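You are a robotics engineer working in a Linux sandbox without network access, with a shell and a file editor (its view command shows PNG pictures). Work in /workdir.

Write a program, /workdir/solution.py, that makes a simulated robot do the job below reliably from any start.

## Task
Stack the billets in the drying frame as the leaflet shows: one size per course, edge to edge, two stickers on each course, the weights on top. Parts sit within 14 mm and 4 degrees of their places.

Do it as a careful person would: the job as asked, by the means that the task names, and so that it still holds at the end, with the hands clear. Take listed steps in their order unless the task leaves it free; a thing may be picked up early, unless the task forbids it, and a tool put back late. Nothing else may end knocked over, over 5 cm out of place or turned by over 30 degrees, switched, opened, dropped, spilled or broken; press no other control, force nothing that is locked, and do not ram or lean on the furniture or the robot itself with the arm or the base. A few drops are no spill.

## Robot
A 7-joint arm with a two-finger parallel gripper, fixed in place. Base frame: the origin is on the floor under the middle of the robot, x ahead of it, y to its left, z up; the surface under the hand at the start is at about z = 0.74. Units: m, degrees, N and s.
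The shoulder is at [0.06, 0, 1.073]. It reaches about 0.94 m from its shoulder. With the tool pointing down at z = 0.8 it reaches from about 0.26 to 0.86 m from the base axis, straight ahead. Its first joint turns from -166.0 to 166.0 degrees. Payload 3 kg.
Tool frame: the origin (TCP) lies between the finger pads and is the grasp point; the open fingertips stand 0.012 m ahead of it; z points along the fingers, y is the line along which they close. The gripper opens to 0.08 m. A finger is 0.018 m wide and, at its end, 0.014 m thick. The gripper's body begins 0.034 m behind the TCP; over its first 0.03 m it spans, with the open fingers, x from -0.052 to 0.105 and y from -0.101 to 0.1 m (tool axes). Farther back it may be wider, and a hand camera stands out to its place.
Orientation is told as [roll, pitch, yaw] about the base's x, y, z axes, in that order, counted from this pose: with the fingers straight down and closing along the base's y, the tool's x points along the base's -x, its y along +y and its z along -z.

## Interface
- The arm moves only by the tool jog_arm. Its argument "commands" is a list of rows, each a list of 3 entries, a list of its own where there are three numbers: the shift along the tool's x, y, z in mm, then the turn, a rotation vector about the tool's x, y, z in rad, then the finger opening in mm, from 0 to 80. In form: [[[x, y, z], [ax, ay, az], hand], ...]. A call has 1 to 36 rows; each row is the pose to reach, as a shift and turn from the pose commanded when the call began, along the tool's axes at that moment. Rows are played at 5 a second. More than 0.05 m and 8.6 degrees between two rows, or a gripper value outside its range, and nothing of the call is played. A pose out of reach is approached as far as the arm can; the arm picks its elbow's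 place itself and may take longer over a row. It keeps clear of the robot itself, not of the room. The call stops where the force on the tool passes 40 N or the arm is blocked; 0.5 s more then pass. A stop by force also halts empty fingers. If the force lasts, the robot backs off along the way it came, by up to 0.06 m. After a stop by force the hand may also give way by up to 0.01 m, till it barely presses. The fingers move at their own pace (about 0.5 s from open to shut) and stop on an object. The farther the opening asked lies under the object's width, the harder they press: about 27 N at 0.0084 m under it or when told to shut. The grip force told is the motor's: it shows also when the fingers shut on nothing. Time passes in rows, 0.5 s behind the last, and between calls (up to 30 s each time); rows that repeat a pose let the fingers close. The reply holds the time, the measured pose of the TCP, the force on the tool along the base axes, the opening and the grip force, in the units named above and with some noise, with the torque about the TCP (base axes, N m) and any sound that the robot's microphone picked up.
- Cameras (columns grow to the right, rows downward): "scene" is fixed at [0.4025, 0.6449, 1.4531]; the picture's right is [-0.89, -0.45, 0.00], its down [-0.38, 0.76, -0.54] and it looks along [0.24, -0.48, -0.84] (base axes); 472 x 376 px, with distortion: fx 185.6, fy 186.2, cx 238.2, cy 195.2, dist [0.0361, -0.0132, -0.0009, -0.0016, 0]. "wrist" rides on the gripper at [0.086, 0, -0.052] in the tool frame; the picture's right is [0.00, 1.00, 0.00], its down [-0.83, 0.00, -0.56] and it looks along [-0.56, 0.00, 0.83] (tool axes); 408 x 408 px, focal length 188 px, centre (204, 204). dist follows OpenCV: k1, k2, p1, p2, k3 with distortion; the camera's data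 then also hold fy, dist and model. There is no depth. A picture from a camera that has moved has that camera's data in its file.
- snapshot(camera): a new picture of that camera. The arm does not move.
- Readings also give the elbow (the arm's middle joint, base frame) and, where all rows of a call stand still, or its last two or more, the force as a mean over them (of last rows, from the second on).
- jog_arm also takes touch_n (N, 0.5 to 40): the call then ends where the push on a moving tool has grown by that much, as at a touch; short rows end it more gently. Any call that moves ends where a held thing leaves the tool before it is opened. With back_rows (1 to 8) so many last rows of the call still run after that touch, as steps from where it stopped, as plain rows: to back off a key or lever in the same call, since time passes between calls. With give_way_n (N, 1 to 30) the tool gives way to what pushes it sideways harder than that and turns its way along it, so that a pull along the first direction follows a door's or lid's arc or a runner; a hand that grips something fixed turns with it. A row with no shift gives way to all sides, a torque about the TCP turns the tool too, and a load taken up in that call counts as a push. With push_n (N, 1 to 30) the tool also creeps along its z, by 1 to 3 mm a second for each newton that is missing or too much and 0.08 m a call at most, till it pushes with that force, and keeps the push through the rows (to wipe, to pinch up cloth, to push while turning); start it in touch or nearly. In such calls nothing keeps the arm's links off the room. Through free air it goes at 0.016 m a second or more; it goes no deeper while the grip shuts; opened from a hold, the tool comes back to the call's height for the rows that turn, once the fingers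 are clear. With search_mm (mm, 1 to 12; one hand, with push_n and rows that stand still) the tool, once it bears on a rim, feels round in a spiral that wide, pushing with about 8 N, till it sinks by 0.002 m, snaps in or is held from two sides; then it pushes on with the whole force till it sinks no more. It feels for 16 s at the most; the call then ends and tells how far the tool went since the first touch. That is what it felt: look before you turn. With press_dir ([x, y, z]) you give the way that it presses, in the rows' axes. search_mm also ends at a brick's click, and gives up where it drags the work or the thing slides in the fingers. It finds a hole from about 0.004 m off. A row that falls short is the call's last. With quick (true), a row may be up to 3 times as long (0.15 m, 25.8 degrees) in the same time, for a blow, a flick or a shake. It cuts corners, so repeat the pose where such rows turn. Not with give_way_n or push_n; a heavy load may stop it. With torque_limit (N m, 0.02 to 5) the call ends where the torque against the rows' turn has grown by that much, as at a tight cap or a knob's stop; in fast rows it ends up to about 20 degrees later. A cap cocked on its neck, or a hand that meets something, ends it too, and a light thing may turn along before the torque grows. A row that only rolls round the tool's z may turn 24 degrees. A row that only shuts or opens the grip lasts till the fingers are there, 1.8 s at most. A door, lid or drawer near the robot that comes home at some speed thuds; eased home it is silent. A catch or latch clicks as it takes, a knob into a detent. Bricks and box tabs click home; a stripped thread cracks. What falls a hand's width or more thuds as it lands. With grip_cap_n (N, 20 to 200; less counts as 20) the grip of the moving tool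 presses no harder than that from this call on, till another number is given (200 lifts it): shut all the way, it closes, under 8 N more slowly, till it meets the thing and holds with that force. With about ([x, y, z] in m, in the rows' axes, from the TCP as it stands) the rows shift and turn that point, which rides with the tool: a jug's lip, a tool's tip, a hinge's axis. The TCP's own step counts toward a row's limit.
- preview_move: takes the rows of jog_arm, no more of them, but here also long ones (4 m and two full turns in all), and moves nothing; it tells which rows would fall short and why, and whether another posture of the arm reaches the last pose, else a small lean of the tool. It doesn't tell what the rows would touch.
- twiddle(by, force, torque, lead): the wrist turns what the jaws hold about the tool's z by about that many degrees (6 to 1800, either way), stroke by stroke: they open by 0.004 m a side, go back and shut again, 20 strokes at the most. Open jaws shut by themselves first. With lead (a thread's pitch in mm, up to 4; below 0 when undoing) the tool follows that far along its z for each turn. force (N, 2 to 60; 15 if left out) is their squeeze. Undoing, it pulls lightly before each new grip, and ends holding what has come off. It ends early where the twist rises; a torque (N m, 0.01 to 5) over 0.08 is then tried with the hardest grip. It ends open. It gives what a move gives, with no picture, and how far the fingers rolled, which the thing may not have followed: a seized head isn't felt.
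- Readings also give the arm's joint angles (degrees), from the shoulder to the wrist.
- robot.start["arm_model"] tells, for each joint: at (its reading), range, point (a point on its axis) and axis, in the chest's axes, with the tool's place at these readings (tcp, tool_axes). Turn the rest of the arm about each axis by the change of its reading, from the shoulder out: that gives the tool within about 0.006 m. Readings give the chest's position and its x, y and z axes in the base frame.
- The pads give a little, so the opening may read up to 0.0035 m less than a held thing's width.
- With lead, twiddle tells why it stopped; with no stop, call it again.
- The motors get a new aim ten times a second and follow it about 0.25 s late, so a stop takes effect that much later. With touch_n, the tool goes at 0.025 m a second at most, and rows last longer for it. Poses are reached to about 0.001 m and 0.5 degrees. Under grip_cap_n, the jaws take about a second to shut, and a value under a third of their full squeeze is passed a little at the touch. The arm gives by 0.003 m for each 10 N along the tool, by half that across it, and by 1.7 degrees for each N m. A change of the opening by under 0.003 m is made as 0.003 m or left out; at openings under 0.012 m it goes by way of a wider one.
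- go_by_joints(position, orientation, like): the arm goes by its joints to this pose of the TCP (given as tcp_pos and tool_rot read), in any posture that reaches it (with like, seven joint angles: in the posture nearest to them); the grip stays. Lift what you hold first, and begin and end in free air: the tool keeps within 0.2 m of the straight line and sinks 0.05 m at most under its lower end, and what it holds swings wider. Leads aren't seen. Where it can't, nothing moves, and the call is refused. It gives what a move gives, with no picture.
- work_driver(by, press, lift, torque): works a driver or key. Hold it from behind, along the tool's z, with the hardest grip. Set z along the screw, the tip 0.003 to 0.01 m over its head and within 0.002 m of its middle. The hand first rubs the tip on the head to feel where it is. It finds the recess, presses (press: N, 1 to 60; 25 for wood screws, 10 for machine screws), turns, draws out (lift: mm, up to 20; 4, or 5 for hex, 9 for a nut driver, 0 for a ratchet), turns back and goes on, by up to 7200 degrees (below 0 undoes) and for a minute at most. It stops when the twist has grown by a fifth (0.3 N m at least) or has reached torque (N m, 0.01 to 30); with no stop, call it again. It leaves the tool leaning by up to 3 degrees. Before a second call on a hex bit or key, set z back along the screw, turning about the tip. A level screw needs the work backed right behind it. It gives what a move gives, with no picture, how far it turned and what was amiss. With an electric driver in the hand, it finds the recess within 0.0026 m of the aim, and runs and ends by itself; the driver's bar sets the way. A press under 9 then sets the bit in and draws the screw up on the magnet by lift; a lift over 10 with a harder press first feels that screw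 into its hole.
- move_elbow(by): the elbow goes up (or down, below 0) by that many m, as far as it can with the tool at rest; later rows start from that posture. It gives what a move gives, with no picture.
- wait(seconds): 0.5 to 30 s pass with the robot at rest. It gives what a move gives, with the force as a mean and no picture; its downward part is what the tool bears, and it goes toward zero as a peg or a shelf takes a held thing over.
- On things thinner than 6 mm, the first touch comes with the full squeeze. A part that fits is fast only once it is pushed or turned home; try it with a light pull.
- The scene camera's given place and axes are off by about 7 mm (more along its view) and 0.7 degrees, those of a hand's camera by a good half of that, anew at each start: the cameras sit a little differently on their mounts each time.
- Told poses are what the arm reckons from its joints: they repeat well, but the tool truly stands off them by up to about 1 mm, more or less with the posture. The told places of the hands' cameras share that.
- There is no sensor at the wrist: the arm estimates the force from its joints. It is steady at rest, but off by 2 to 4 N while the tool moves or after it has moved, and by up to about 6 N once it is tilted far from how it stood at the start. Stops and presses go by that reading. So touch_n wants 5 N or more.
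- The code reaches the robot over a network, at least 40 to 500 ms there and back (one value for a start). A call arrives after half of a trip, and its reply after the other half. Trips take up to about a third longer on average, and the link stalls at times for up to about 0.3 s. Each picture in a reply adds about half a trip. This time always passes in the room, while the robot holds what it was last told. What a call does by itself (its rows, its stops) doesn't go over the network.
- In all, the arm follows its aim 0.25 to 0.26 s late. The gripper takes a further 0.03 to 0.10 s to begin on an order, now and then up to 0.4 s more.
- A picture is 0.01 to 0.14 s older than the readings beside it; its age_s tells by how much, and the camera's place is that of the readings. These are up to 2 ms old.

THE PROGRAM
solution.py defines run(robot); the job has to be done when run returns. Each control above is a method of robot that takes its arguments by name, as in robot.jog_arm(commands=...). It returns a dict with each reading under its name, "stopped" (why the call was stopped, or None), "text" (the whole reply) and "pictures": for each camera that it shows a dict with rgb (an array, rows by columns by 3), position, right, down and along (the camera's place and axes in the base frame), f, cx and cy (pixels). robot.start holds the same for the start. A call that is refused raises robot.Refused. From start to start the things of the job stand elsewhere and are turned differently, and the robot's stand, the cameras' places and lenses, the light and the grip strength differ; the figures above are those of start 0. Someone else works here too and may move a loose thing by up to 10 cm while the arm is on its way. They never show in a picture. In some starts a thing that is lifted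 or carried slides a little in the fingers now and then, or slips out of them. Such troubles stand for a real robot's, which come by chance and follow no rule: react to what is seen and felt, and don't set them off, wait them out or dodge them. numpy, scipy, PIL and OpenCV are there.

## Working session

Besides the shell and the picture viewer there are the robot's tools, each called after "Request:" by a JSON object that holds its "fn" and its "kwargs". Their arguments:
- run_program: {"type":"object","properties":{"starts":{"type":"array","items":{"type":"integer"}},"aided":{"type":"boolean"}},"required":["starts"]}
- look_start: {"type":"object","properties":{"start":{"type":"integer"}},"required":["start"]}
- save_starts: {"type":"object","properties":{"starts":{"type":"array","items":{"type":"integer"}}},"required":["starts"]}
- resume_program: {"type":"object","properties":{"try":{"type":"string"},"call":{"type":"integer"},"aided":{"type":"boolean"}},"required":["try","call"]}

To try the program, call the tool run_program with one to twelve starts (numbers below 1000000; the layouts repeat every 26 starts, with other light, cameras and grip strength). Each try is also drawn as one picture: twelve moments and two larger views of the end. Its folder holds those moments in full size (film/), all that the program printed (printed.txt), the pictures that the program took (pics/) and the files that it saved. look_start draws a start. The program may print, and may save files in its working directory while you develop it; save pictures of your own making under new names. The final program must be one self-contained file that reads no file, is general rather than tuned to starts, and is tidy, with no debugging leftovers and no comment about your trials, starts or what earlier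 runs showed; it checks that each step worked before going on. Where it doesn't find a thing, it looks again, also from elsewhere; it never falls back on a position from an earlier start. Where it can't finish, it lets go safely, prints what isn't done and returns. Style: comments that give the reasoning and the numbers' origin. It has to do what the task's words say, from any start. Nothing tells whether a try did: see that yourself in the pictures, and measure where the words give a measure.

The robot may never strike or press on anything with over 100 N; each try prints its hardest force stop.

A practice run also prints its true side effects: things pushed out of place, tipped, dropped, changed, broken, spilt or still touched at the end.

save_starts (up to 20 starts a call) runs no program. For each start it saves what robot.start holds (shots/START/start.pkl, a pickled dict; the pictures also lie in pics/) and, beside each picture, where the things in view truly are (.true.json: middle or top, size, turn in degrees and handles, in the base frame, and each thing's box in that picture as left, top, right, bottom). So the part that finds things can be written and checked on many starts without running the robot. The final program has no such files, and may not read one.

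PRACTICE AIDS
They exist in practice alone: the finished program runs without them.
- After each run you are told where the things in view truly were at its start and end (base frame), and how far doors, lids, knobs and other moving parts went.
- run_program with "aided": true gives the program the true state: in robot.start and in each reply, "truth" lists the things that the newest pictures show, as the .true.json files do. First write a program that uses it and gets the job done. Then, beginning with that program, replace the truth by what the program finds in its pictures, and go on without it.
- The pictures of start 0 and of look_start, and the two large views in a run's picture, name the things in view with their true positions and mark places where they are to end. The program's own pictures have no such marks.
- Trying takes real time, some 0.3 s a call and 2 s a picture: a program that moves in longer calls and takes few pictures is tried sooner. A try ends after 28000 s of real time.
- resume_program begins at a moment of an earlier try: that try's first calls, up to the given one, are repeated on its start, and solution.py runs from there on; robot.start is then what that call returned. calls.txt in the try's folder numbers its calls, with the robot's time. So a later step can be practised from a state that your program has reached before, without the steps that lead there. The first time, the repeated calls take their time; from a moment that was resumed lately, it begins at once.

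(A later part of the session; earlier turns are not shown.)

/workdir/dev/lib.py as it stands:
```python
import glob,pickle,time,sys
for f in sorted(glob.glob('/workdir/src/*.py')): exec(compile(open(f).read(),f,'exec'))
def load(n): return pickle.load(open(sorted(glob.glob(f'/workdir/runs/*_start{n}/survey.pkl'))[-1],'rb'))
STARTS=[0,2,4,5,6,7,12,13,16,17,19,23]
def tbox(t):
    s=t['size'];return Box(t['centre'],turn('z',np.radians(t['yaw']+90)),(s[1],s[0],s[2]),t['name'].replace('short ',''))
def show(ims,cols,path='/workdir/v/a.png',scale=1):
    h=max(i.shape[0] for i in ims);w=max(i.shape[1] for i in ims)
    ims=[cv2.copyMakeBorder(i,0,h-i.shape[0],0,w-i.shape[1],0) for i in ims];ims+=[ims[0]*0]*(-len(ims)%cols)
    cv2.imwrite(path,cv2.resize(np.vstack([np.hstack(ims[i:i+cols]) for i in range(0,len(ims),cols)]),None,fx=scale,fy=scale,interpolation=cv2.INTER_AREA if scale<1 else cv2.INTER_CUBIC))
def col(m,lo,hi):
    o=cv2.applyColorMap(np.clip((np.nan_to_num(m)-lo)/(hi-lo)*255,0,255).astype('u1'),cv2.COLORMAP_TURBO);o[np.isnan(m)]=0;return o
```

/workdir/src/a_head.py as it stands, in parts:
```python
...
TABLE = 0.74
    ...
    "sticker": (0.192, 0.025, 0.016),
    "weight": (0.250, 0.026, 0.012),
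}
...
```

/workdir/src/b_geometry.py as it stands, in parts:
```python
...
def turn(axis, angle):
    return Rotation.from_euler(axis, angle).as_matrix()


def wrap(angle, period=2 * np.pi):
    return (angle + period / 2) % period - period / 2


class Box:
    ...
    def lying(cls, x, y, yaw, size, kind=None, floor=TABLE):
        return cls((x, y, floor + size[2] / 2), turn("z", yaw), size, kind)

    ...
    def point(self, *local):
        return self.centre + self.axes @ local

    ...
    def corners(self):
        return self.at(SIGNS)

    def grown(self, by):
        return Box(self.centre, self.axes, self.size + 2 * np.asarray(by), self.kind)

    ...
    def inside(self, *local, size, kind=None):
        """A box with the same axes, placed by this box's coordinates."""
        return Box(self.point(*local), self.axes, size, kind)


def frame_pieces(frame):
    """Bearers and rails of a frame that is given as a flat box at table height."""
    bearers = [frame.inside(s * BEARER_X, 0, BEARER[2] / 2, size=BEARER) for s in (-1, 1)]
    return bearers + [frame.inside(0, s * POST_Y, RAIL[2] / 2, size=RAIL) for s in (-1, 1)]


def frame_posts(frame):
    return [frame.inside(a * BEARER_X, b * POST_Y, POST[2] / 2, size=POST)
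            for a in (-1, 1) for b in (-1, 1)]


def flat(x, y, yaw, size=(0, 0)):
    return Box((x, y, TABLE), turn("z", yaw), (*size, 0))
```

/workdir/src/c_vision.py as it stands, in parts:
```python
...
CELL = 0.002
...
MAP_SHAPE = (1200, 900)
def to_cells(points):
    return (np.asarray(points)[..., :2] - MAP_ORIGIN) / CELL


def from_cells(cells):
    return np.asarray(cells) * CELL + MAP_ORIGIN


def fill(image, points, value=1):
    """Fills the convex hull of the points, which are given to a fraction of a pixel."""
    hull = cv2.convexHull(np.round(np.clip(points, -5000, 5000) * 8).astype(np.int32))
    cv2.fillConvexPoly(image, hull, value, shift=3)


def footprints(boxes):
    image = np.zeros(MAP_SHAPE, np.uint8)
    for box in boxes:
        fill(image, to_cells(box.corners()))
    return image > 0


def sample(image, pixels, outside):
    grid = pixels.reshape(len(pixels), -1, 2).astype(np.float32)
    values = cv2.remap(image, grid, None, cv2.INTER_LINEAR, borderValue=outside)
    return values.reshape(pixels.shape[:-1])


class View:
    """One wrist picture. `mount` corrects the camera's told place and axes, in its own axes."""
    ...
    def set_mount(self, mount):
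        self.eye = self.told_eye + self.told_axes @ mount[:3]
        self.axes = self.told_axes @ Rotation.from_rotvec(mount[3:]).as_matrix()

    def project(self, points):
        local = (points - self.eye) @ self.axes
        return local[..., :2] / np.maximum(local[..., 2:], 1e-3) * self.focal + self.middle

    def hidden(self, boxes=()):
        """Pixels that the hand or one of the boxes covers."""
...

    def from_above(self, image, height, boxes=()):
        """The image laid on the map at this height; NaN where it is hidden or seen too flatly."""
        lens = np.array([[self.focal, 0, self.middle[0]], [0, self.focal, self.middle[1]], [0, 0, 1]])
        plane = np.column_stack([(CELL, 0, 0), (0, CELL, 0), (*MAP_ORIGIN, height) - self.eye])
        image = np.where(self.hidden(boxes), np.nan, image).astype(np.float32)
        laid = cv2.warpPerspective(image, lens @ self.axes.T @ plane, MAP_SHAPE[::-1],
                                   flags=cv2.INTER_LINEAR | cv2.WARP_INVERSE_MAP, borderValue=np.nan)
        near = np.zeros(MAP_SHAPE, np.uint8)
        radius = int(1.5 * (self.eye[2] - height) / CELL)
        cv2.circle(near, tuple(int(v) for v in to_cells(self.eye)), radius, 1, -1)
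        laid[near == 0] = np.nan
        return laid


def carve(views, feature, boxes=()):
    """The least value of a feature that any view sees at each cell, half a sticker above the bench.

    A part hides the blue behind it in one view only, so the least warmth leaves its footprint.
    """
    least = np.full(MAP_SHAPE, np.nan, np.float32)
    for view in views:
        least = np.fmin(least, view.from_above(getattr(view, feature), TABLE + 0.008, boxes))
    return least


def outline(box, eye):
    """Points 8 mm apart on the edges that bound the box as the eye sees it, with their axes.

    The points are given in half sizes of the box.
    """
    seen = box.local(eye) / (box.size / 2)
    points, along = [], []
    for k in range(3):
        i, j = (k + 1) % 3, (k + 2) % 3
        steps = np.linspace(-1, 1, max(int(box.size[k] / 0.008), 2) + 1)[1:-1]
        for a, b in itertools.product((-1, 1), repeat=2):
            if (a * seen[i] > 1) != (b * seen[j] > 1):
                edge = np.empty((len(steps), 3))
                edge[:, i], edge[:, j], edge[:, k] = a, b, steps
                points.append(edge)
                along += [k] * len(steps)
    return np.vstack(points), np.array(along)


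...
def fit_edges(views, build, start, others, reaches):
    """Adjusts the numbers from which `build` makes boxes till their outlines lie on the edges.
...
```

View /workdir/v/a.png

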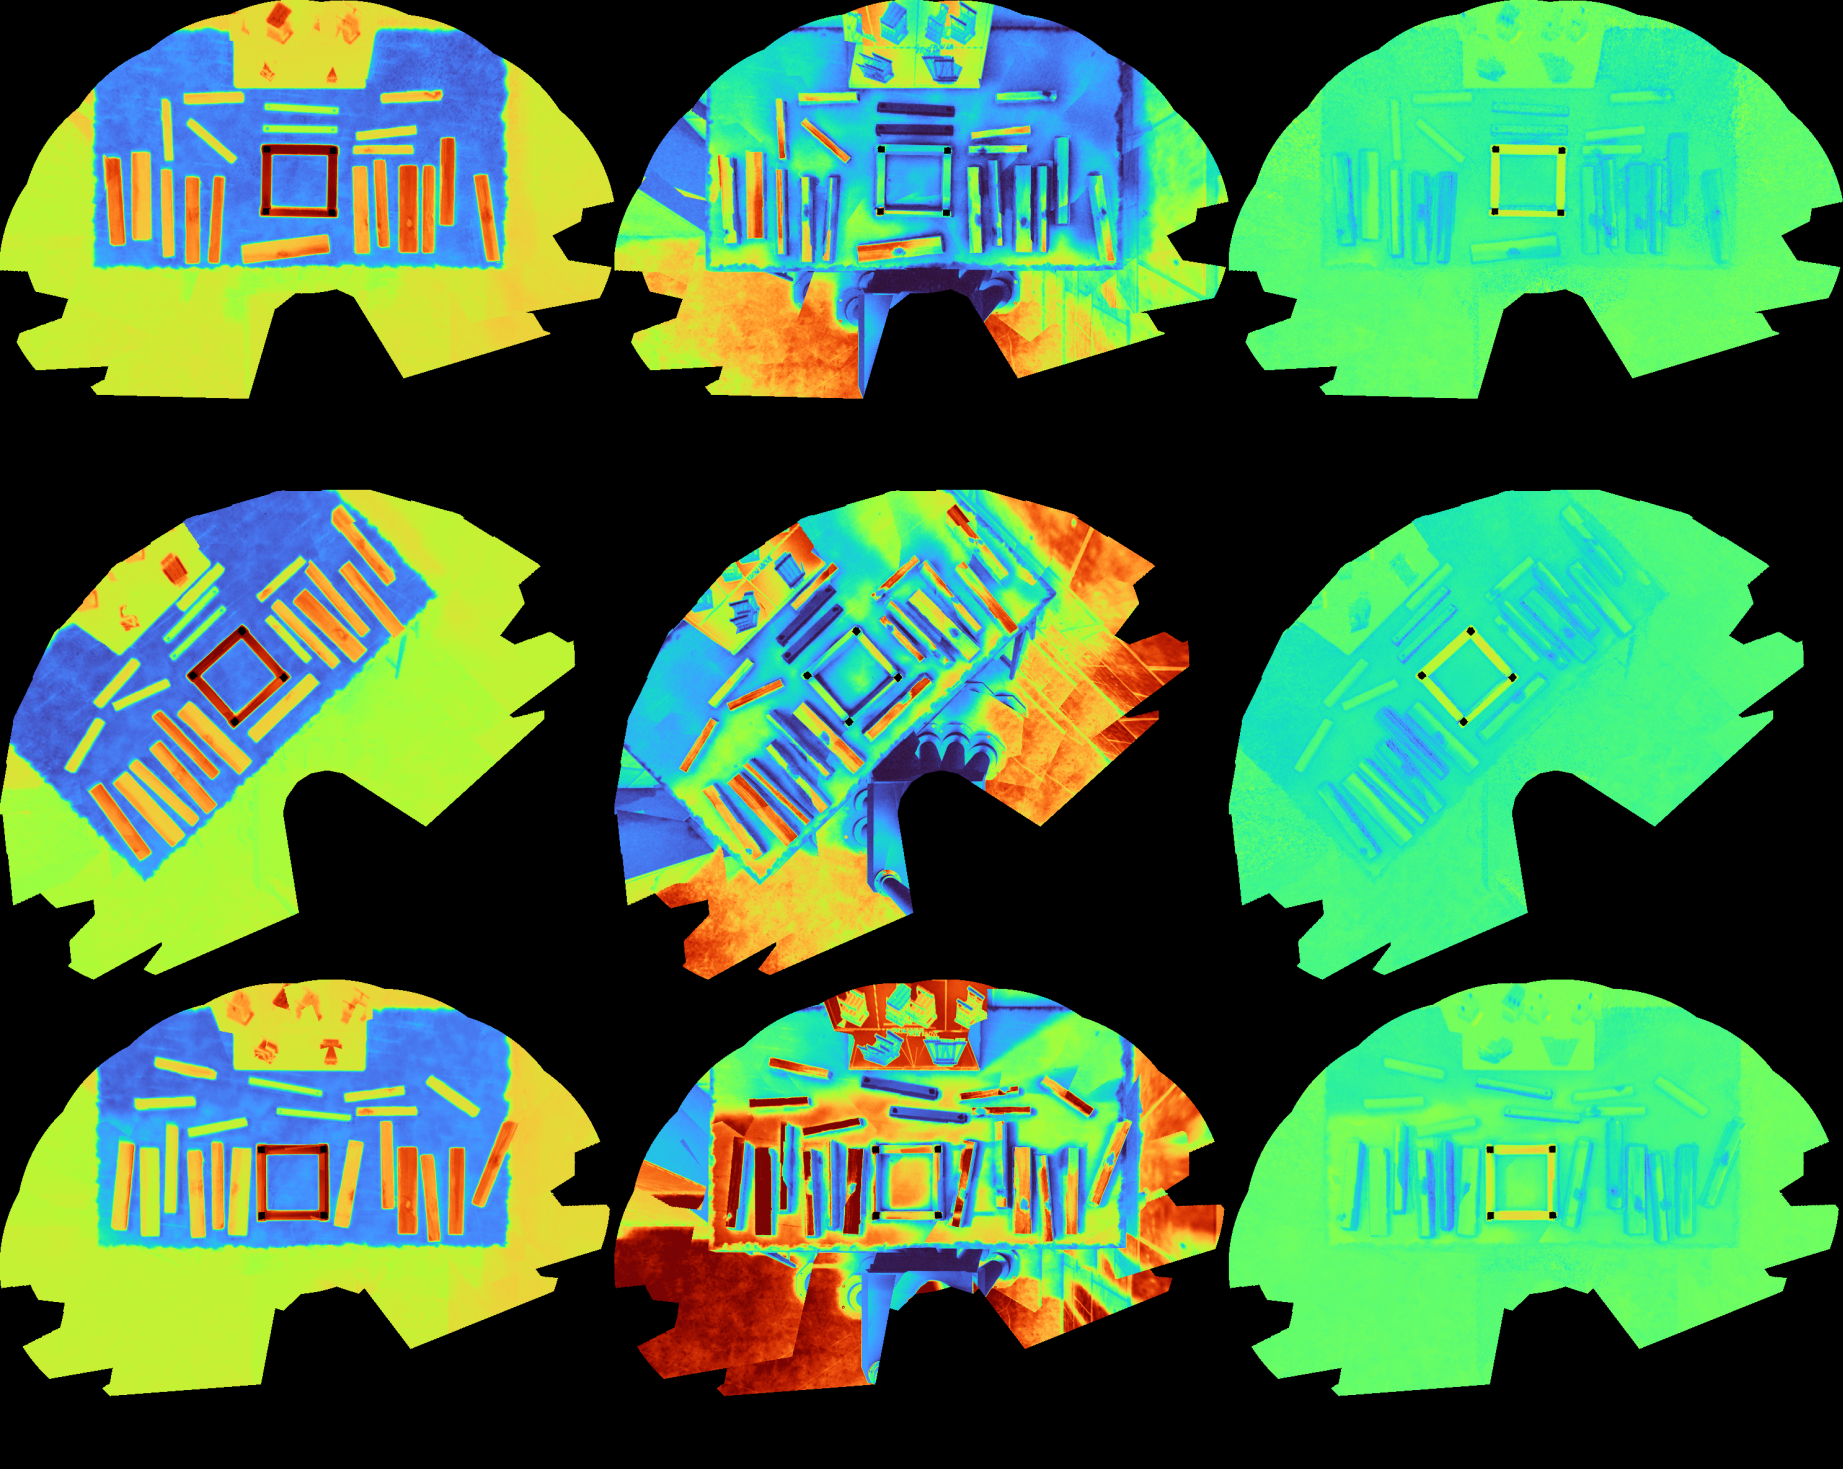

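```bash
cd /workdir && cat > src/d_find.py <<'E'


def largest_patch(mask, join):
    """Map points of the largest patch in the mask; gaps up to `join` wide do not part it."""
    width = int(join / CELL) + 1
    mask = cv2.morphologyEx(mask.astype(np.uint8), cv2.MORPH_OPEN, np.ones((3, 3)))
    count, labels = cv2.connectedComponents(cv2.dilate(mask, np.ones((width, width))))
    if count < 2:
        return np.zeros((0, 2))
    largest = np.bincount(labels[mask > 0]).argmax()
    return from_cells(np.argwhere((labels == largest) & (mask > 0))[:, ::-1])


def enclose(points):
    """The smallest flat rectangle round the points."""
    (x, y), size, angle = cv2.minAreaRect(points.astype(np.float32))
    return flat(x, y, np.radians(angle), size)


def find_bench(tint):
    """The bench top as a flat box whose x points away from the robot, or None."""
    blue = largest_patch(tint < -24, join=0.06)  # blue reads -35 to -50, all else over -15
    if len(blue) * CELL ** 2 < 0.15:
        return None
    seen = enclose(blue)
    ahead = min(seen.yaw + np.arange(4) * np.pi / 2, key=lambda yaw: -seen.centre @ turn("z", yaw)[:, 0])
    axes = turn("z", ahead)
    local = blue @ axes[:2, :2]
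    rim = 0.005  # the blue is worn off at least this far all round
    (front, right), left = local.min(0) - rim, local[:, 1].max() + rim
    x, y, _ = axes @ (front + BENCH[0] / 2, (left + right) / 2, 0)
    return flat(x, y, ahead, (BENCH[0], left - right))


def find_frame(views):
    """The frame to about a centimetre and a quarter turn, or None."""
    yellow = largest_patch(carve(views, "yellow") > 4, join=0.03)  # wood and bench stay under 0
    if len(yellow) < 100:
        return None
    seen = enclose(yellow)
    return flat(*seen.centre[:2], seen.yaw) if np.all(abs(seen.size[:2] - 0.24) < 0.04) else None


def calibrate(views, rough):
    """Fits the frame's pose and the camera's mount together. Returns both and the share of hits.

    The frame is nearly square, so both quarter turns are tried: only one puts the high bearers
    where the pictures show them.
    """
    def build(numbers):
        for view in views:
            view.set_mount(numbers[3:])
        return frame_pieces(flat(*numbers[:3]))

    fits = []
    for yaw in (rough.yaw, rough.yaw + np.pi / 2):
        numbers = np.r_[rough.centre[:2], yaw, np.zeros(6)]
        for reaches in ((12, 8), (5, 3, 2.5)):
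            posts = [post.grown(0.003) for post in frame_posts(flat(*numbers[:3]))]
            numbers, misses = fit_edges(views, build, numbers, posts, reaches)
        fits.append((flat(*numbers[:3]), numbers[3:], np.mean(misses < 1)))
    return max(fits, key=lambda fit: fit[2])


def leaflet_box(x, y, yaw):
    """The board whose lower edge has its middle at x, y."""
    axes = turn("z", yaw) @ turn("y", LEAFLET_LEAN - np.pi / 2)
    return Box((x, y, TABLE) + axes[:, 0] * LEAFLET[0] / 2, axes, (*LEAFLET, 0.004))


def find_leaflet(views, bench, tint):
    """The leaflet's board: the nearest band across the back of the bench that is all not blue."""
    depths = np.arange(0.1, 0.3, CELL)
    grid = np.stack(np.meshgrid(depths, np.linspace(-0.17, 0.17, 50), 0, indexing="ij"), -1)[:, :, 0]
    covered = (sample(tint, to_cells(bench.centre + grid @ bench.axes.T), 0) < -24).mean(1) < 0.1
    foot = depths[np.argmax(np.convolve(covered, np.ones(20))[19:])]
    near = [view for view in views if np.linalg.norm((view.eye - bench.point(foot, 0, 0))[:2]) < 0.5]
    numbers, misses = fit_edges(near, lambda n: [leaflet_box(*n)], (*bench.point(foot, 0, 0)[:2], bench.yaw), [], (6, 3))
    return leaflet_box(*numbers), numbers, misses


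def propose_parts(tint, open_ground):
    """Rough boxes wherever the map shows a part's footprint with blue all round it, best first."""
    blue = np.nanmedian(tint[open_ground & (tint < -24)])
    # Shaded gaps between parts read up to 15 over the plain blue, the black weights 25 or more.
    filled = np.clip((tint - blue - 10) / 15, 0, 1) - 0.5
    filled = np.where(open_ground & np.isfinite(tint), filled, 0).astype(np.float32)
    spots = np.argwhere(cv2.erode((filled > 0.25).astype(np.uint8), np.ones((5, 5))))[:, ::-1]
    if not len(spots):
        return []
    found = []
    for yaw in np.radians(np.arange(0, 180, 2)):
        axes = turn("z", yaw)[:2, :2]
        corner = (spots @ axes).min(0) - 80
        shape = ((spots @ axes).max(0) + 80 - corner).astype(int) + 1
        sums = cv2.integral(cv2.warpAffine(filled, np.c_[axes, axes @ corner], tuple(int(n) for n in shape),
                                           flags=cv2.INTER_LINEAR | cv2.WARP_INVERSE_MAP))
        u, v = (spots[::3] @ axes - corner).round().astype(int).T

        def mean(u0, u1, v0, v1):
            total = sums[v + v1, u + u1] - sums[v + v0, u + u1] - sums[v + v1, u + u0] + sums[v + v0, u + u0]
            return total / ((u1 - u0) * (v1 - v0))

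        for kind, size in SIZES.items():
            a, b = round(size[0] / CELL / 2), round(size[1] / CELL / 2)
            sides = mean(-a, a, b + 1, b + 4) + mean(-a, a, -b - 4, -b - 1)
            ends = mean(a + 1, a + 5, -b, b) + mean(-a - 5, -a - 1, -b, b)
            body = mean(-a, a, -b + 1, b - 1)
            score = np.where(body > 0.3, body - 0.35 * sides - 0.15 * ends, 0)
            for i in np.argsort(-score)[:300]:
                if score[i] > 0.55:
                    found.append((score[i], *from_cells(spots[3 * i]), yaw, kind))
    boxes, taken = [], np.zeros(MAP_SHAPE, np.uint8)
    for score, x, y, yaw, kind in sorted(found, reverse=True):
        spine = np.array([x, y]) + np.outer(np.linspace(-0.4, 0.4, 9) * SIZES[kind][0], (np.cos(yaw), np.sin(yaw)))
        column, row = to_cells(spine).astype(int).T
        if taken[row, column].sum() <= 2:
            boxes.append(Box.lying(x, y, yaw, SIZES[kind], kind))
            boxes[-1].score = score
            fill(taken, to_cells(boxes[-1].grown(0.004).corners()))
    return boxes


def nearest_views(views, box, count=6):
    return sorted(views, key=lambda view: np.linalg.norm(view.project(box.centre) - (204, 150))
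                  + 300 * np.linalg.norm(view.eye - box.centre))[:count]


def refit(views, part, others, reaches=(5, 2.5)):
    """The part moved in its plane to where the pictures show it, and the share of hits."""
    def build(numbers):
        return [Box((*numbers[:2], part.centre[2]), turn("z", numbers[2]), part.size, part.kind)]

    numbers, misses = fit_edges(views, build, (*part.centre[:2], part.yaw), others, reaches)
    return build(numbers)[0], np.mean(misses < 1.5)


def measure(views, rough, others):
    numbers, misses = fit_edges(views, lambda n: [Box.lying(*n[:3], n[3:])],
                                (*rough.centre[:2], rough.yaw, *rough.size), others, (5, 3, 2.5))
    return Box.lying(*numbers[:3], numbers[3:], rough.kind), np.mean(misses < 1.5)
E
cat > dev/t3.py <<'E'
exec(open('/workdir/dev/lib.py').read())
S={}
for n in STARTS:
    o=load(n);V=[View(x['pic'],.08,np.zeros(6)) for x in o];f=tbox(o[0]['truth'][0]);t0=time.time()
    ring=[v for v in V[4:] if np.hypot(v.eye[0]-.06,v.eye[1])<.45]
    r=find_frame(ring);b1=find_bench(carve(ring,'tint'))
    use=[v for v in V if np.hypot(*(v.eye-r.centre)[:2])<.33]
    F,m,h=calibrate(use,r)
    for v in V: v.set_mount(m)
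    P=[b.grown(.003) for b in frame_posts(F)]
    T=carve(V,'tint',P);b=find_bench(T);L,ln,lm=find_leaflet(V,b,T);t1=time.time()
    og=footprints([b.grown((-.02,-.02,0))])&~footprints([L.grown(.004),F.grown((.125,.13,0))])
    C=propose_parts(T,og);t2=time.time()
    print(n,'rough',((r.centre-f.centre)[:2]*1e3).round(),'dyaw %.1f'%np.degrees(wrap(F.yaw-f.yaw,np.pi)),'hit %.2f'%h,'bench %.1f %.3f | %.1f %.3f'%(np.degrees(b1.yaw),b1.size[1],np.degrees(b.yaw),b.size[1]),'leaf',b.local(np.r_[ln[:2],TABLE])[:2].round(3),'%.1f %.2f'%(np.degrees(ln[2]-b.yaw),(lm<1.5).mean()),len(C),[sum(c.kind==k for c in C) for k in SIZES],np.round([c.score for c in C[17:]],2),'t %.1f %.1f'%(t1-t0,t2-t1))
    for c in C:
        M,h=measure(nearest_views(V,c),c,[d for d in C if d is not c]+P+frame_pieces(F)+[L]);S.setdefault(c.kind,[]).append([*M.size*1e3,h*100])
for k,v in S.items(): v=np.array(v);print(k,len(v),np.median(v,0).round(1),v.min(0).round(1),v.max(0).round(1))
E
python dev/t3.py
```

```text
0 rough [ 9. -2.] dyaw -0.1 hit 0.91 bench -0.4 1.339 | -0.1 1.346 leaf [ 0.191 -0.001] -0.0 0.87 20 [0, 4, 8, 6, 2] [0.62 0.6  0.58] t 4.7 5.9
2 rough [1. 9.] dyaw 0.2 hit 0.93 bench 44.8 1.272 | 44.6 1.346 leaf [0.194 0.003] 0.5 0.76 20 [1, 4, 8, 4, 3] [0.66 0.63 0.59] t 5.0 5.8
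4 rough [-7.  1.] dyaw -0.1 hit 0.91 bench 45.7 1.276 | 45.2 1.347 leaf [0.195 0.006] 0.0 0.89 20 [0, 5, 7, 6, 2] [0.63 0.63 0.62] t 4.9 4.2
5 rough [ 3. -3.] dyaw 0.0 hit 0.93 bench -44.6 1.321 | -44.7 1.346 leaf [ 0.171 -0.007] 1.1 0.86 20 [0, 5, 7, 5, 3] [0.67 0.65 0.62] t 4.5 5.8
6 rough [7. 4.] dyaw 0.0 hit 0.93 bench 43.9 1.288 | 44.5 1.346 leaf [ 0.194 -0.001] 0.7 0.81 20 [0, 4, 8, 6, 2] [0.61 0.61 0.58] t 3.8 3.8
7 rough [8. 4.] dyaw -0.2 hit 0.92 bench 0.1 1.322 | -0.0 1.348 leaf [0.194 0.001] 0.0 0.85 21 [0, 4, 8, 7, 2] [0.67 0.59 0.58 0.56] t 5.2 6.3
12 rough [ 16. -11.] dyaw -0.4 hit 0.87 bench -45.3 1.342 | -45.2 1.349 leaf [0.194 0.002] 0.1 0.83 20 [0, 5, 7, 6, 2] [0.74 0.67 0.63] t 4.2 5.1
13 rough [3. 7.] dyaw 0.2 hit 0.87 bench 44.8 1.321 | 45.0 1.342 leaf [ 0.194 -0.002] 0.1 0.88 21 [0, 4, 8, 7, 2] [0.62 0.62 0.6  0.59] t 4.7 5.6
16 rough [8. 4.] dyaw 0.4 hit 0.91 bench 0.5 1.325 | -0.0 1.344 leaf [0.184 0.01 ] -0.2 0.81 20 [0, 5, 7, 6, 2] [0.61 0.6  0.57] t 3.5 4.8
17 rough [11.  2.] dyaw -0.4 hit 0.90 bench -0.0 1.294 | -0.0 1.344 leaf [0.191 0.002] 0.1 0.82 20 [1, 6, 6, 5, 2] [0.58 0.57 0.57] t 4.2 6.3
19 rough [4. 1.] dyaw 0.3 hit 0.94 bench -0.4 1.329 | -0.2 1.347 leaf [0.192 0.003] 0.2 0.86 20 [0, 4, 8, 6, 2] [0.79 0.78 0.73] t 4.5 5.9
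23 rough [ 1. -5.] dyaw 0.5 hit 0.86 bench -46.2 1.331 | -45.1 1.349 leaf [ 0.188 -0.015] -1.2 0.83 20 [0, 4, 8, 5, 3] [0.7  0.66 0.64] t 5.0 5.2
weight 27 [243.6  25.5  13.6 100. ] [243.1  24.5  11.9  82.8] [249.9  26.2  15.8 100. ]
narrow billet 54 [280.9  35.9  28.9  99.7] [278.8  30.2  17.2  50. ] [282.6  38.4  30.8 100. ]
wide billet 90 [281.3  44.9  22.2  99.5] [266.8  35.7  15.6  91.6] [283.   60.2  31.3 100. ]
sticker 69 [193.9  26.2  15.  100. ] [190.5  21.    6.6  93. ] [198.   32.   17.5 100. ]
square billet 2 [280.4  26.7  15.7  61.5] [279.1  25.3  15.6  43.5] [281.7  28.2  15.9  79.6]
```

```bash
cd /workdir && python - <<'E'
s=open('src/d_find.py').read()
s=s.replace("""    # Shaded gaps between parts read up to 15 over the plain blue, the black weights 25 or more.
    filled = np.clip((tint - blue - 10) / 15, 0, 1) - 0.5
""","""    # An edge lies halfway between the blue and the part beside it. Shaded gaps between parts read
    # up to 15 over the plain blue, the black weights 25 or more.
    over = np.nan_to_num(tint - blue)
    level = np.maximum(cv2.blur(cv2.dilate(over, np.ones((7, 7))), (3, 3)), 30)
    filled = np.clip(3 * (over / level - 0.55), -0.5, 0.5)
""")
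open('src/d_find.py','w').write(s)
s=open('src/a_head.py').read()
s=s.replace("(0.250, 0.026, 0.012)","(0.244, 0.025, 0.014)")
open('src/a_head.py','w').write(s)
s=open('dev/t3.py').read()
s=s.replace("print(n,'rough',((r.centre-f.centre)[:2]*1e3).round(),'dyaw %.1f'%np.degrees(wrap(F.yaw-f.yaw,np.pi)),'hit %.2f'%h,'bench %.1f %.3f | %.1f %.3f'%(np.degrees(b1.yaw),b1.size[1],np.degrees(b.yaw),b.size[1]),'leaf',b.local(np.r_[ln[:2],TABLE])[:2].round(3),'%.1f %.2f'%(np.degrees(ln[2]-b.yaw),(lm<1.5).mean()),","print(n,")
open('dev/t3.py','w').write(s)
E
python dev/t3.py
```

```text
0 20 [3, 5, 4, 6, 2] [0.84 0.67 0.65] t 4.7 6.0
2 20 [4, 3, 6, 5, 2] [0.72 0.72 0.61] t 5.4 5.5
4 20 [3, 5, 4, 6, 2] [0.74 0.71 0.64] t 5.1 5.6
5 20 [3, 4, 5, 5, 3] [0.81 0.8  0.68] t 5.3 5.8
6 20 [4, 4, 4, 6, 2] [0.64 0.63 0.63] t 4.7 5.4
7 20 [4, 4, 4, 6, 2] [0.8  0.63 0.62] t 5.4 5.9
12 20 [4, 4, 4, 6, 2] [0.82 0.81 0.79] t 4.7 5.8
13 20 [2, 4, 6, 6, 2] [0.66 0.64 0.63] t 4.9 5.9
16 20 [2, 4, 6, 6, 2] [0.69 0.63 0.57] t 5.1 6.1
17 20 [2, 7, 4, 5, 2] [0.73 0.73 0.56] t 5.2 6.0
19 20 [4, 4, 4, 6, 2] [0.89 0.83 0.82] t 4.7 5.6
23 20 [3, 3, 6, 6, 2] [0.83 0.82 0.81] t 5.0 5.3
square billet 38 [280.7  35.8  29.1  99.7] [278.5  25.3  15.8  82.4] [282.1  37.2  30.8 100. ]
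narrow billet 51 [281.2  43.7  23.7  99.4] [280.   35.7  17.1  45.4] [283.1  45.6  31.3 100. ]
weight 25 [243.5  25.5  13.6 100. ] [239.6  24.5  11.9  85. ] [244.7  26.2  15.9 100. ]
sticker 69 [193.9  26.3  15.  100. ] [190.   23.5  10.   93. ] [196.8  36.   18.5 100. ]
wide billet 57 [281.4  58.4  17.5  99.7] [278.7  36.4  15.6  91.2] [282.9  60.1  29.6 100. ]
```

```bash
cd /workdir && python - <<'E'
s=open('src/d_find.py').read()
a=s.index("            sides = mean(-a, a, b + 1");b=s.index("    boxes, taken = ")
s=s[:a]+"""            sides = mean(-a, a, b + 1, b + 4) + mean(-a, a, -b - 4, -b - 1)
            ends = mean(a + 1, a + 5, -b, b) + mean(-a - 5, -a - 1, -b, b)
            body = np.min([mean(k * a // 4, (k + 1) * a // 4, -b, b) for k in range(-4, 4)], axis=0)
            score = 0.5 * (body + mean(-a, a, -b, b)) - 0.35 * sides - 0.15 * ends
            for i in np.argsort(-score)[:300]:
                if score[i] > 0.45 and body[i] > -0.05:
                    found.append((score[i], *from_cells(spots[3 * i]), yaw, kind))
"""+s[b:]
s=s.replace("np.arange(0, 180, 2)","np.arange(0, 180, 2.5)")
s+='''

def classify(views, rough, others):
    """The part that a rough box stands for, by its measured size. It may lie on its side."""
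    numbers, _ = fit_edges(views, lambda n: [Box.lying(*n[:3], n[3:])],
                           (*rough.centre[:2], rough.yaw, *rough.size), others, (6, 4, 2.5))
    # Widths are measured to 1 mm, heights to 2 mm and lengths, with an end hidden, to 10 mm.
    poses = [(kind, size) for kind, (length, width, height) in SIZES.items()
             for size in ((length, width, height), (length, height, width))]
    kind, size = min(poses, key=lambda pose: np.linalg.norm((numbers[3:] - pose[1]) / (10, 1, 2)))
    return refit(views, Box.lying(*numbers[:3], size, kind), others, (3, 2.5))
'''
open('src/d_find.py','w').write(s)
s=open('dev/t3.py').read()
a=s.index("    for c in C:")
s=s[:a]+"""    R=[classify(nearest_views(V,c),c,[d for d in C if d is not c]+P+frame_pieces(F)+[L]) for c in C];E=[]
    for t in o[0]['truth'][1:]:
        t=tbox(t);p=min(R,key=lambda r:np.linalg.norm(r[0].centre-t.centre))[0];E.append([*abs(t.local(p.centre)*1e3),abs(np.degrees(wrap(p.yaw-t.yaw,np.pi)))])
    print('   ',[sum(p.kind==k and p.size[1]>p.size[2] for p,h in R) for k in SIZES],np.round(sorted(h for p,h in R)[:3],2),np.max(E,0).round(1),round(time.time()-t2,1))
"""
open('dev/t3.py','w').write(s)
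E
python dev/t3.py
```

```text
0 20 [4, 4, 4, 7, 1] [0.75 0.66 0.61] t 4.1 8.0
    [np.int64(5), np.int64(4), np.int64(3), np.int64(7), np.int64(1)] [0.88 0.9  0.91] [2.2 2.2 0.  0.6] 3.8
2 21 [4, 4, 4, 7, 2] [0.67 0.66 0.59 0.48] t 4.9 5.9
    [np.int64(5), np.int64(4), np.int64(3), np.int64(7), np.int64(2)] [0.   0.   0.93] [1.  1.2 0.  0.6] 3.1
4 20 [5, 3, 4, 6, 2] [0.73 0.7  0.61] t 4.0 4.3
    [np.int64(5), np.int64(4), np.int64(3), np.int64(6), np.int64(2)] [0.95 0.97 0.98] [1.8 1.7 0.  0.6] 2.4
5 21 [4, 4, 5, 6, 2] [0.78 0.78 0.65 0.45] t 3.6 7.3
    [np.int64(5), np.int64(4), np.int64(4), np.int64(6), np.int64(2)] [0.   0.93 0.96] [2.7 2.3 0.  0.4] 4.0
6 20 [4, 4, 4, 6, 2] [0.63 0.62 0.59] t 4.7 7.4
    [np.int64(5), np.int64(4), np.int64(3), np.int64(6), np.int64(2)] [0.95 0.98 0.98] [2.5 1.5 0.  0.5] 3.6
7 20 [4, 4, 4, 6, 2] [0.75 0.61 0.59] t 4.9 8.1
    [np.int64(5), np.int64(4), np.int64(3), np.int64(6), np.int64(2)] [0.96 0.97 0.98] [1.2 1.1 0.  0.5] 4.1
12 20 [4, 4, 4, 6, 2] [0.79 0.78 0.76] t 4.5 8.0
    [np.int64(5), np.int64(4), np.int64(3), np.int64(6), np.int64(2)] [0.92 0.94 0.96] [1.8 1.7 0.  0.7] 3.9
13 20 [3, 5, 4, 6, 2] [0.63 0.61 0.59] t 4.8 8.6
    [np.int64(5), np.int64(4), np.int64(3), np.int64(6), np.int64(2)] [0.95 0.99 0.99] [1.8 2.5 0.  0.6] 3.7
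16 20 [2, 6, 4, 6, 2] [0.65 0.61 0.54] t 5.0 9.2
    [np.int64(5), np.int64(4), np.int64(3), np.int64(6), np.int64(2)] [0.9  0.96 0.97] [1.5 1.  0.  0.8] 4.0
17 20 [4, 5, 4, 5, 2] [0.72 0.6  0.6 ] t 5.3 7.9
    [np.int64(5), np.int64(4), np.int64(3), np.int64(5), np.int64(3)] [0.8  0.84 0.94] [1.5 1.3 0.  0.6] 4.1
19 20 [4, 4, 4, 6, 2] [0.79 0.75 0.73] t 4.5 8.7
    [np.int64(5), np.int64(4), np.int64(3), np.int64(6), np.int64(2)] [0.94 0.95 0.95] [1.2 0.9 0.  0.6] 3.9
23 20 [4, 3, 5, 6, 2] [0.8  0.76 0.76] t 4.9 8.5
    [np.int64(5), np.int64(4), np.int64(3), np.int64(6), np.int64(2)] [0.95 0.98 0.99] [0.7 1.3 0.  0.7] 3.9
```

```bash
cd /workdir && cat > dev/t4.py <<'E'
exec(open('/workdir/dev/lib.py').read())
ims=[]
for n in (0,2,17,5):
    o=load(n);V=[View(x['pic'],.08,np.zeros(6)) for x in o];x=pickle.load(open(f'dev/cal{n}.pkl','rb'));F=flat(*x[:3])
    for v in V: v.set_mount(x[3:9])
    P=[b.grown(.003) for b in frame_posts(F)]
    T=carve(V,'tint',P);b=find_bench(T);L,ln,lm=find_leaflet(V,b,T)
    og=footprints([b.grown((-.02,-.02,0))])&~footprints([L.grown(.004),F.grown((.125,.13,0))])
    C=propose_parts(T,og)
    blue = np.nanmedian(T[og & (T < -24)]);over = np.nan_to_num(T - blue)
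    level = np.maximum(cv2.blur(cv2.dilate(over, np.ones((7, 7))), (3, 3)), 30)
    im=(np.clip(3 * (over / level - 0.55), -0.5, 0.5)*og*200+128).astype('u1');im=cv2.cvtColor(im,cv2.COLOR_GRAY2BGR)
    for c in C: cv2.polylines(im,[cv2.convexHull((to_cells(c.corners())*8).astype('i4'))],True,(0,0,255),1,shift=3)
    ys,xs=np.where(og);ims.append(im[ys.min():ys.max(),xs.min():xs.max()].transpose(1,0,2)[::-1,::-1].copy())
show(ims,2,scale=1.15)
E
python dev/t4.py
```

```text
(no output)
```

View /workdir/v/a.png

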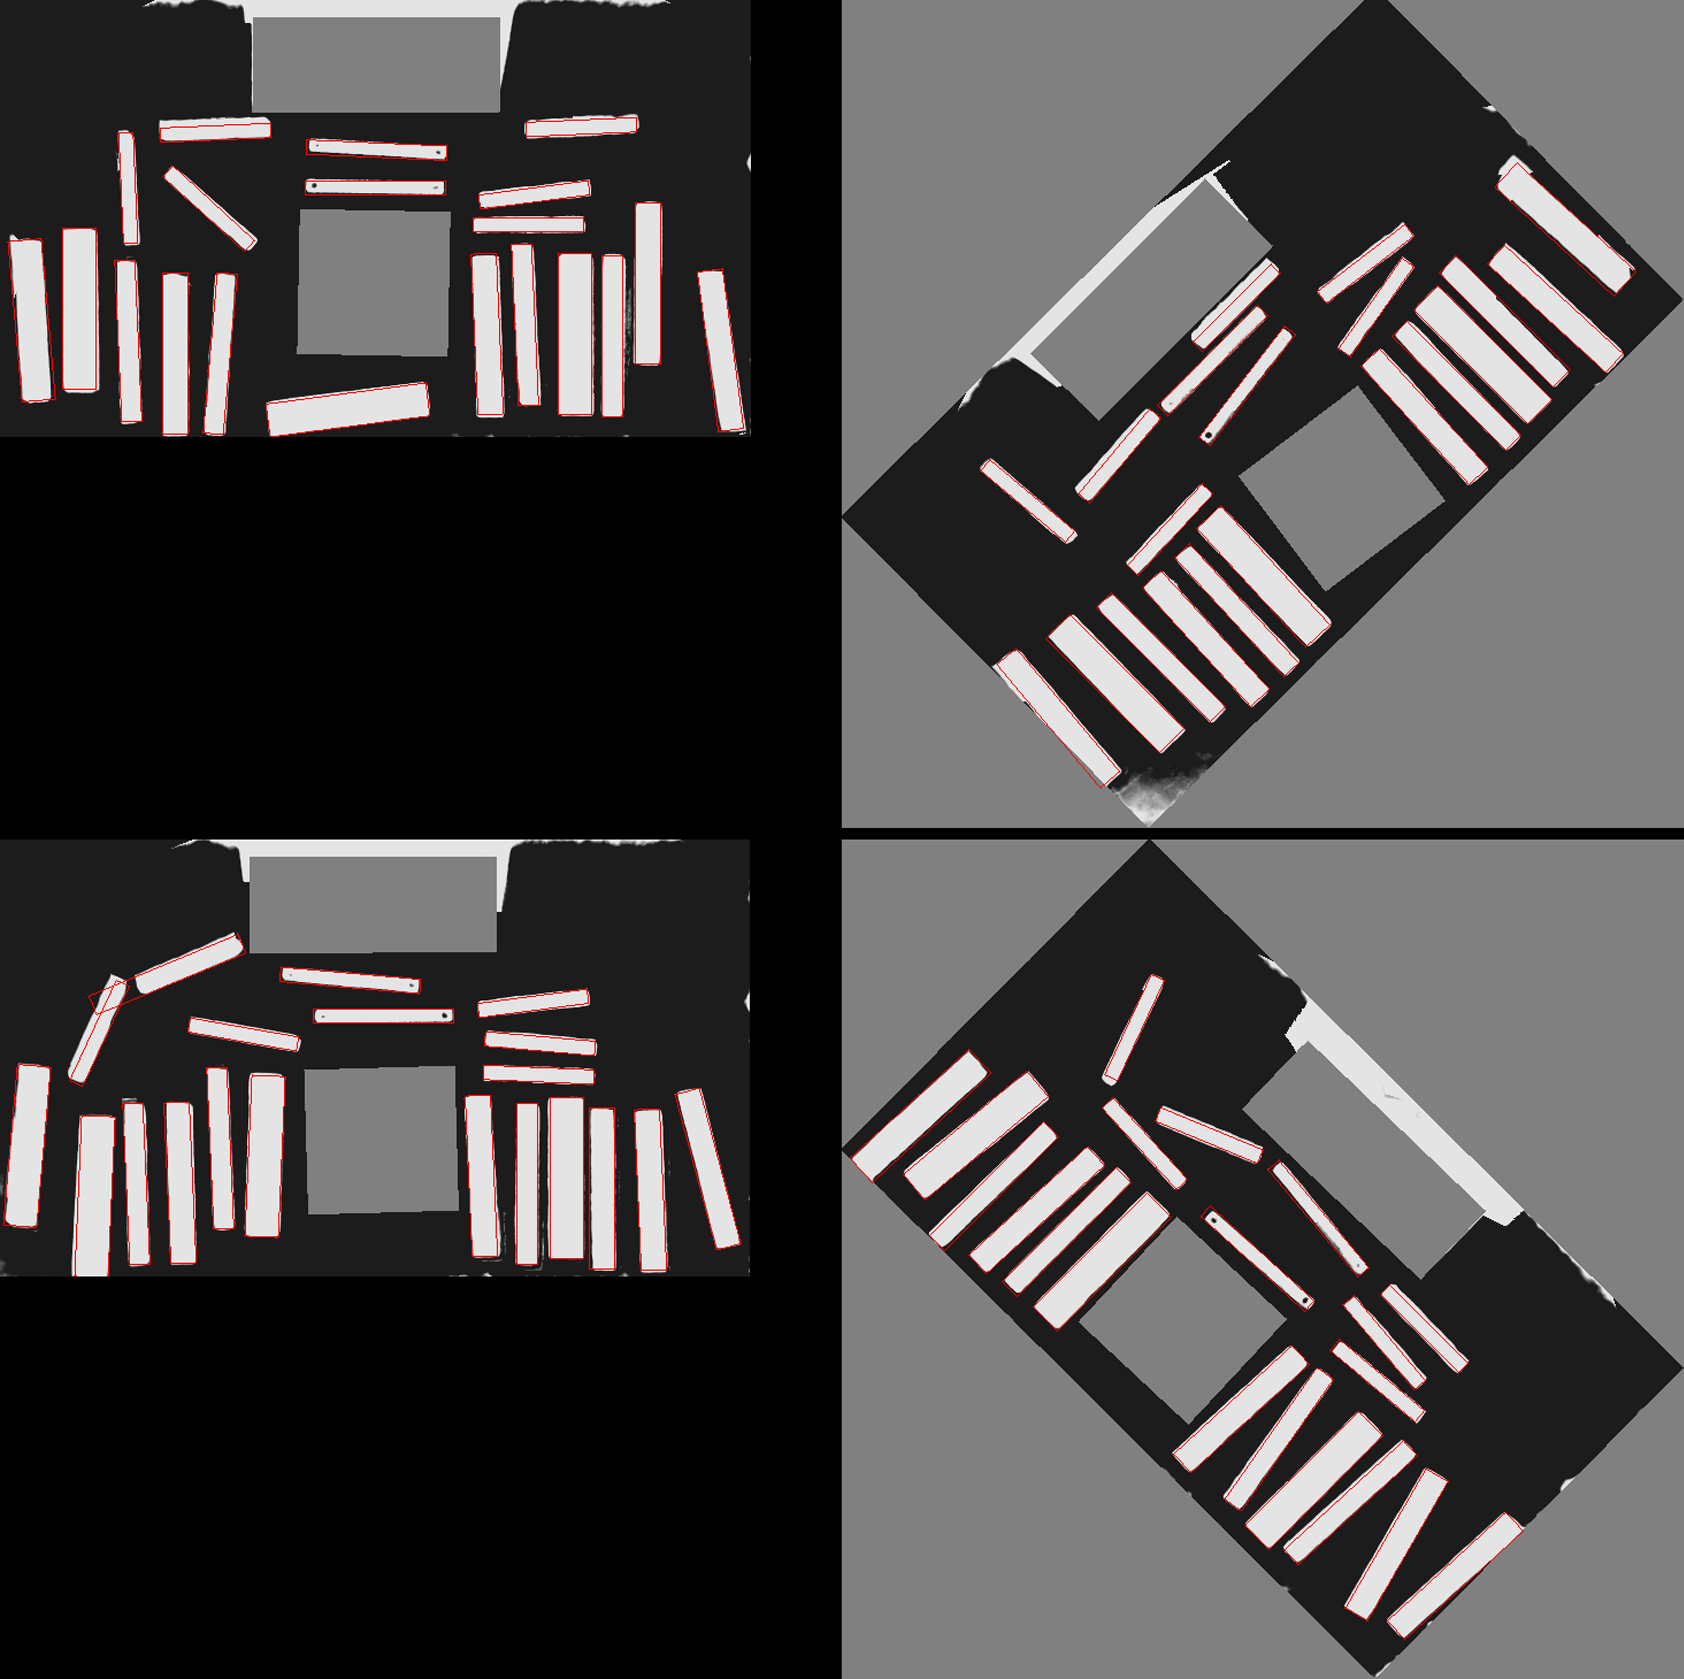

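```bash
cd /workdir && python - <<'E'
s=open('src/d_find.py').read()
a=s.index("def propose_parts");b=s.index("def nearest_views")
s=s[:a]+'''def propose_parts(tint, ground, kinds):
    """Rough boxes of these kinds that cover the patches on the open ground which are not blue."""
    ground = ground & np.isfinite(tint)
    over = np.nan_to_num(tint - np.median(tint[ground & (tint < BLUE)]))
    # An edge lies halfway between the blue and the part beside it. Shaded gaps between parts read
    # up to 15 over the plain blue, the black weights 25 or more.
    level = np.maximum(cv2.blur(cv2.dilate(over, np.ones((7, 7))), (3, 3)), 30)
    filled = ((over > 0.55 * level) & ground).astype(np.uint8)
    filled = cv2.morphologyEx(filled, cv2.MORPH_OPEN, np.ones((4, 4)))
    boxes = []
    contours = cv2.findContours(filled, cv2.RETR_EXTERNAL, cv2.CHAIN_APPROX_NONE)[0]
    for contour in sorted(contours, key=cv2.contourArea, reverse=True):
        # A box gains by this patch and loses by blue; hidden ground and other patches hardly count.
        gain = np.where(ground & (filled == 0), -1, -0.1).astype(np.float32)
        cv2.drawContours(gain, [contour], 0, 1, -1)
        corners = cv2.approxPolyDP(contour, 3, True)[:, 0]
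        yaws = [np.arctan2(*side[::-1]) for side in corners - np.roll(corners, 1, 0) if np.hypot(*side) > 25]
        yaws += [enclose(from_cells(contour[:, 0])).yaw + k * np.pi / 2 for k in (0, 1)]
        while cv2.contourArea(contour) > LEAST_PATCH:
            gain[footprints([box.grown(0.004) for box in boxes]) & (gain > 0)] = -0.1
            score, box = max((best_cover(gain, contour[:, 0], yaw, kind) for yaw in yaws for kind in kinds),
                             key=lambda cover: cover[0])
            if score < LEAST_PATCH:
                break
            boxes.append(box)
    return boxes


def best_cover(gain, cells, yaw, kind):
    """The box of this kind and direction, near these cells, that holds the most gain."""
    axes = turn("z", yaw)[:2, :2]
    span = [int(round(length / CELL)) for length in SIZES[kind][:2]]
    corner = (cells @ axes).min(0) - span
    shape = (cells @ axes).max(0) + span - corner
    turned = cv2.warpAffine(gain, np.c_[axes, axes @ corner], tuple(int(n) for n in shape),
                            flags=cv2.INTER_LINEAR | cv2.WARP_INVERSE_MAP)
    _, score, _, place = cv2.minMaxLoc(cv2.boxFilter(turned, -1, span, normalize=False))
    return score, Box.lying(*from_cells(axes @ (corner + place)), yaw, SIZES[kind], kind)


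'''+s[b:]
a=s.index("def measure(");b=s.index("def classify")
s=s[:a]+s[b:]
s=s.replace("largest_patch(tint < -24, join=0.06)  # blue reads -35 to -50, all else over -15","largest_patch(tint < BLUE, join=0.06)").replace("< -24","< BLUE")
s="\n\nBLUE = -24  # the bench's tint is -35 to -50, that of all else over -15\nLEAST_PATCH = 300  # cells; a quarter of a sticker\n"+s
open('src/d_find.py','w').write(s)
s=open('src/c_vision.py').read()
a=s.index("def carve(");b=s.index("def outline")
s=s[:a]+'''def carve(views, feature, boxes=()):
    """The least value of a feature that any view sees at each cell of the map.

    A part hides the blue behind it in some views only, so the least tint leaves its footprint.
    Two heights within the thinnest part trim both its near and its far side.
    """
    least = np.full(MAP_SHAPE, np.nan, np.float32)
    for view in views:
        image = np.where(view.hidden(boxes), np.nan, getattr(view, feature)).astype(np.float32)
        for height in (0.002, 0.013):
            least = np.fmin(least, view.from_above(image, TABLE + height))
    return least


'''+s[b:]
s=s.replace('''    def from_above(self, image, height, boxes=()):
        """The image laid on the map at this height; NaN where it is hidden or seen too flatly."""''','''    def from_above(self, image, height):
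        """The image laid on the map at this height; NaN where it is seen too flatly or not at all."""''')
s=s.replace("        image = np.where(self.hidden(boxes), np.nan, image).astype(np.float32)\n","")
open('src/c_vision.py','w').write(s)
s=open('dev/t3.py').read()
s=s.replace("propose_parts(T,og)","propose_parts(T,og,SIZES)").replace("np.round([c.score for c in C[17:]],2),","").replace("[sum(p.kind==k and p.size[1]>p.size[2] for p,h in R) for k in SIZES]","[int(sum(p.kind==k and p.size[1]>p.size[2] and h>.6 for p,h in R)) for k in SIZES]").replace("L.grown(.004)","L.grown(.004),b.inside(.35,0,0,size=(.24,.54,0))").replace("% (t1","%(t1").replace("t2-t1))","t2-t1),end='')")
open('dev/t3.py','w').write(s)
E
python dev/t3.py
```

```text
0 20 [4, 5, 3, 8, 0] t 5.0 1.0    [5, 4, 3, 6, 2] [0.88 0.91 0.91] [2.2 2.2 0.  0.6] 3.5
2 21 [4, 5, 4, 7, 1] t 4.6 0.9    [5, 4, 3, 6, 2] [0.   0.92 0.92] [1.1 1.2 0.  0.6] 3.3
4 18 [5, 4, 3, 6, 0] t 4.8 0.8    [5, 4, 3, 6, 0] [0.95 0.95 0.97] [1.8 1.7 0.  0.6] 2.6
5 20 [4, 5, 3, 7, 1] t 5.8 1.1    [5, 4, 3, 7, 1] [0.92 0.94 0.96] [2.7 2.2 0.  0.4] 3.6
6 25 [5, 6, 4, 8, 2] t 4.3 2.7    [5, 4, 3, 7, 1] [0.18 0.2  0.24] [2.4 1.5 0.  0.5] 6.0
7 18 [4, 5, 3, 6, 0] t 5.5 1.0    [5, 4, 3, 6, 0] [0.96 0.97 0.98] [1.2 1.1 0.  0.5] 3.7Traceback (most recent call last):
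  File "/workdir/dev/t3.py", line 7, in <module>
    use=[v for v in V if np.hypot(*(v.eye-r.centre)[:2])<.33]
                                          ^^^^^^^^
AttributeError: 'NoneType' object has no attribute 'centre'
```

```bash
cd /workdir && python - <<'E'
s=open('src/c_vision.py').read()
s=s.replace('def carve(views, feature, boxes=()):','def carve(views, feature, boxes=(), heights=(0.004, 0.011)):').replace("for height in (0.002, 0.013):","for height in heights:")
open('src/c_vision.py','w').write(s)
s=open('src/d_find.py').read()
s=s.replace('carve(views, "yellow") > 4','carve(views, "yellow", heights=[0.015]) > 4').replace("np.ones((7, 7))), (3, 3)), 30)","np.ones((9, 9))), (3, 3)), 22)")
open('src/d_find.py','w').write(s)
s=open('dev/t4.py').read()
s=s.replace("(0,2,17,5)","(4,6,7,16)").replace("propose_parts(T,og)","propose_parts(T,og,SIZES)").replace("L.grown(.004)","L.grown(.004),b.inside(.35,0,0,size=(.24,.54,0))")
a=s.index("    level =");b=s.index("    for c in C")
s=s[:a]+"    im=col(over,-10,50);im[~og]//=2\n"+s[b:]
s=s.replace("(0,0,255)","(255,255,255)").replace("scale=1.15","scale=.95")
open('dev/t4.py','w').write(s)
E
python dev/t4.py & python dev/t3.py; wait
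```

```text
0 20 [4, 5, 3, 7, 1] t 8.5 1.4    [5, 4, 3, 6, 2] [0.88 0.91 0.91] [2.2 2.2 0.  0.6] 4.2
2 21 [4, 4, 5, 7, 1] t 5.8 1.2    [5, 4, 3, 6, 2] [0.   0.91 0.93] [1.  1.2 0.  0.6] 4.0
4 20 [5, 4, 3, 7, 1] t 5.1 1.2    [5, 4, 3, 6, 1] [0.   0.95 0.95] [1.9 1.7 0.  0.7] 4.2
5 20 [4, 5, 3, 7, 1] t 5.4 1.1    [5, 4, 3, 7, 1] [0.92 0.95 0.95] [2.6 2.2 0.  0.4] 4.2
6 25 [5, 6, 4, 7, 3] t 4.8 3.4    [5, 4, 3, 6, 2] [0.17 0.18 0.23] [2.4 1.5 0.  0.5] 5.6
7 20 [4, 5, 3, 7, 1] t 5.6 1.0    [5, 4, 3, 7, 1] [0.89 0.96 0.97] [1.3 1.1 0.  0.5] 3.8
12 20 [4, 5, 3, 8, 0] t 4.6 1.1    [5, 4, 3, 7, 1] [0.89 0.91 0.95] [1.8 1.7 0.  0.7] 4.1
13 20 [4, 4, 4, 6, 2] t 5.5 1.1    [5, 4, 3, 6, 2] [0.96 0.98 0.98] [1.9 2.5 0.  0.6] 4.1
16 20 [4, 5, 3, 7, 1] t 5.1 1.1    [5, 4, 3, 6, 1] [0.   0.9  0.97] [1.5 1.  0.  0.8] 3.6
17 20 [4, 4, 4, 7, 1] t 5.5 1.1    [5, 4, 3, 6, 2] [0.83 0.94 0.95] [1.1 1.4 0.  0.6] 4.2
19 21 [4, 5, 4, 7, 1] t 4.8 1.2    [5, 4, 3, 7, 1] [0.   0.92 0.95] [1.1 0.9 0.  0.6] 4.3
23 22 [4, 6, 4, 6, 2] t 5.2 1.3    [5, 4, 3, 6, 2] [0.   0.   0.96] [0.7 1.3 0.  0.7] 4.1
```

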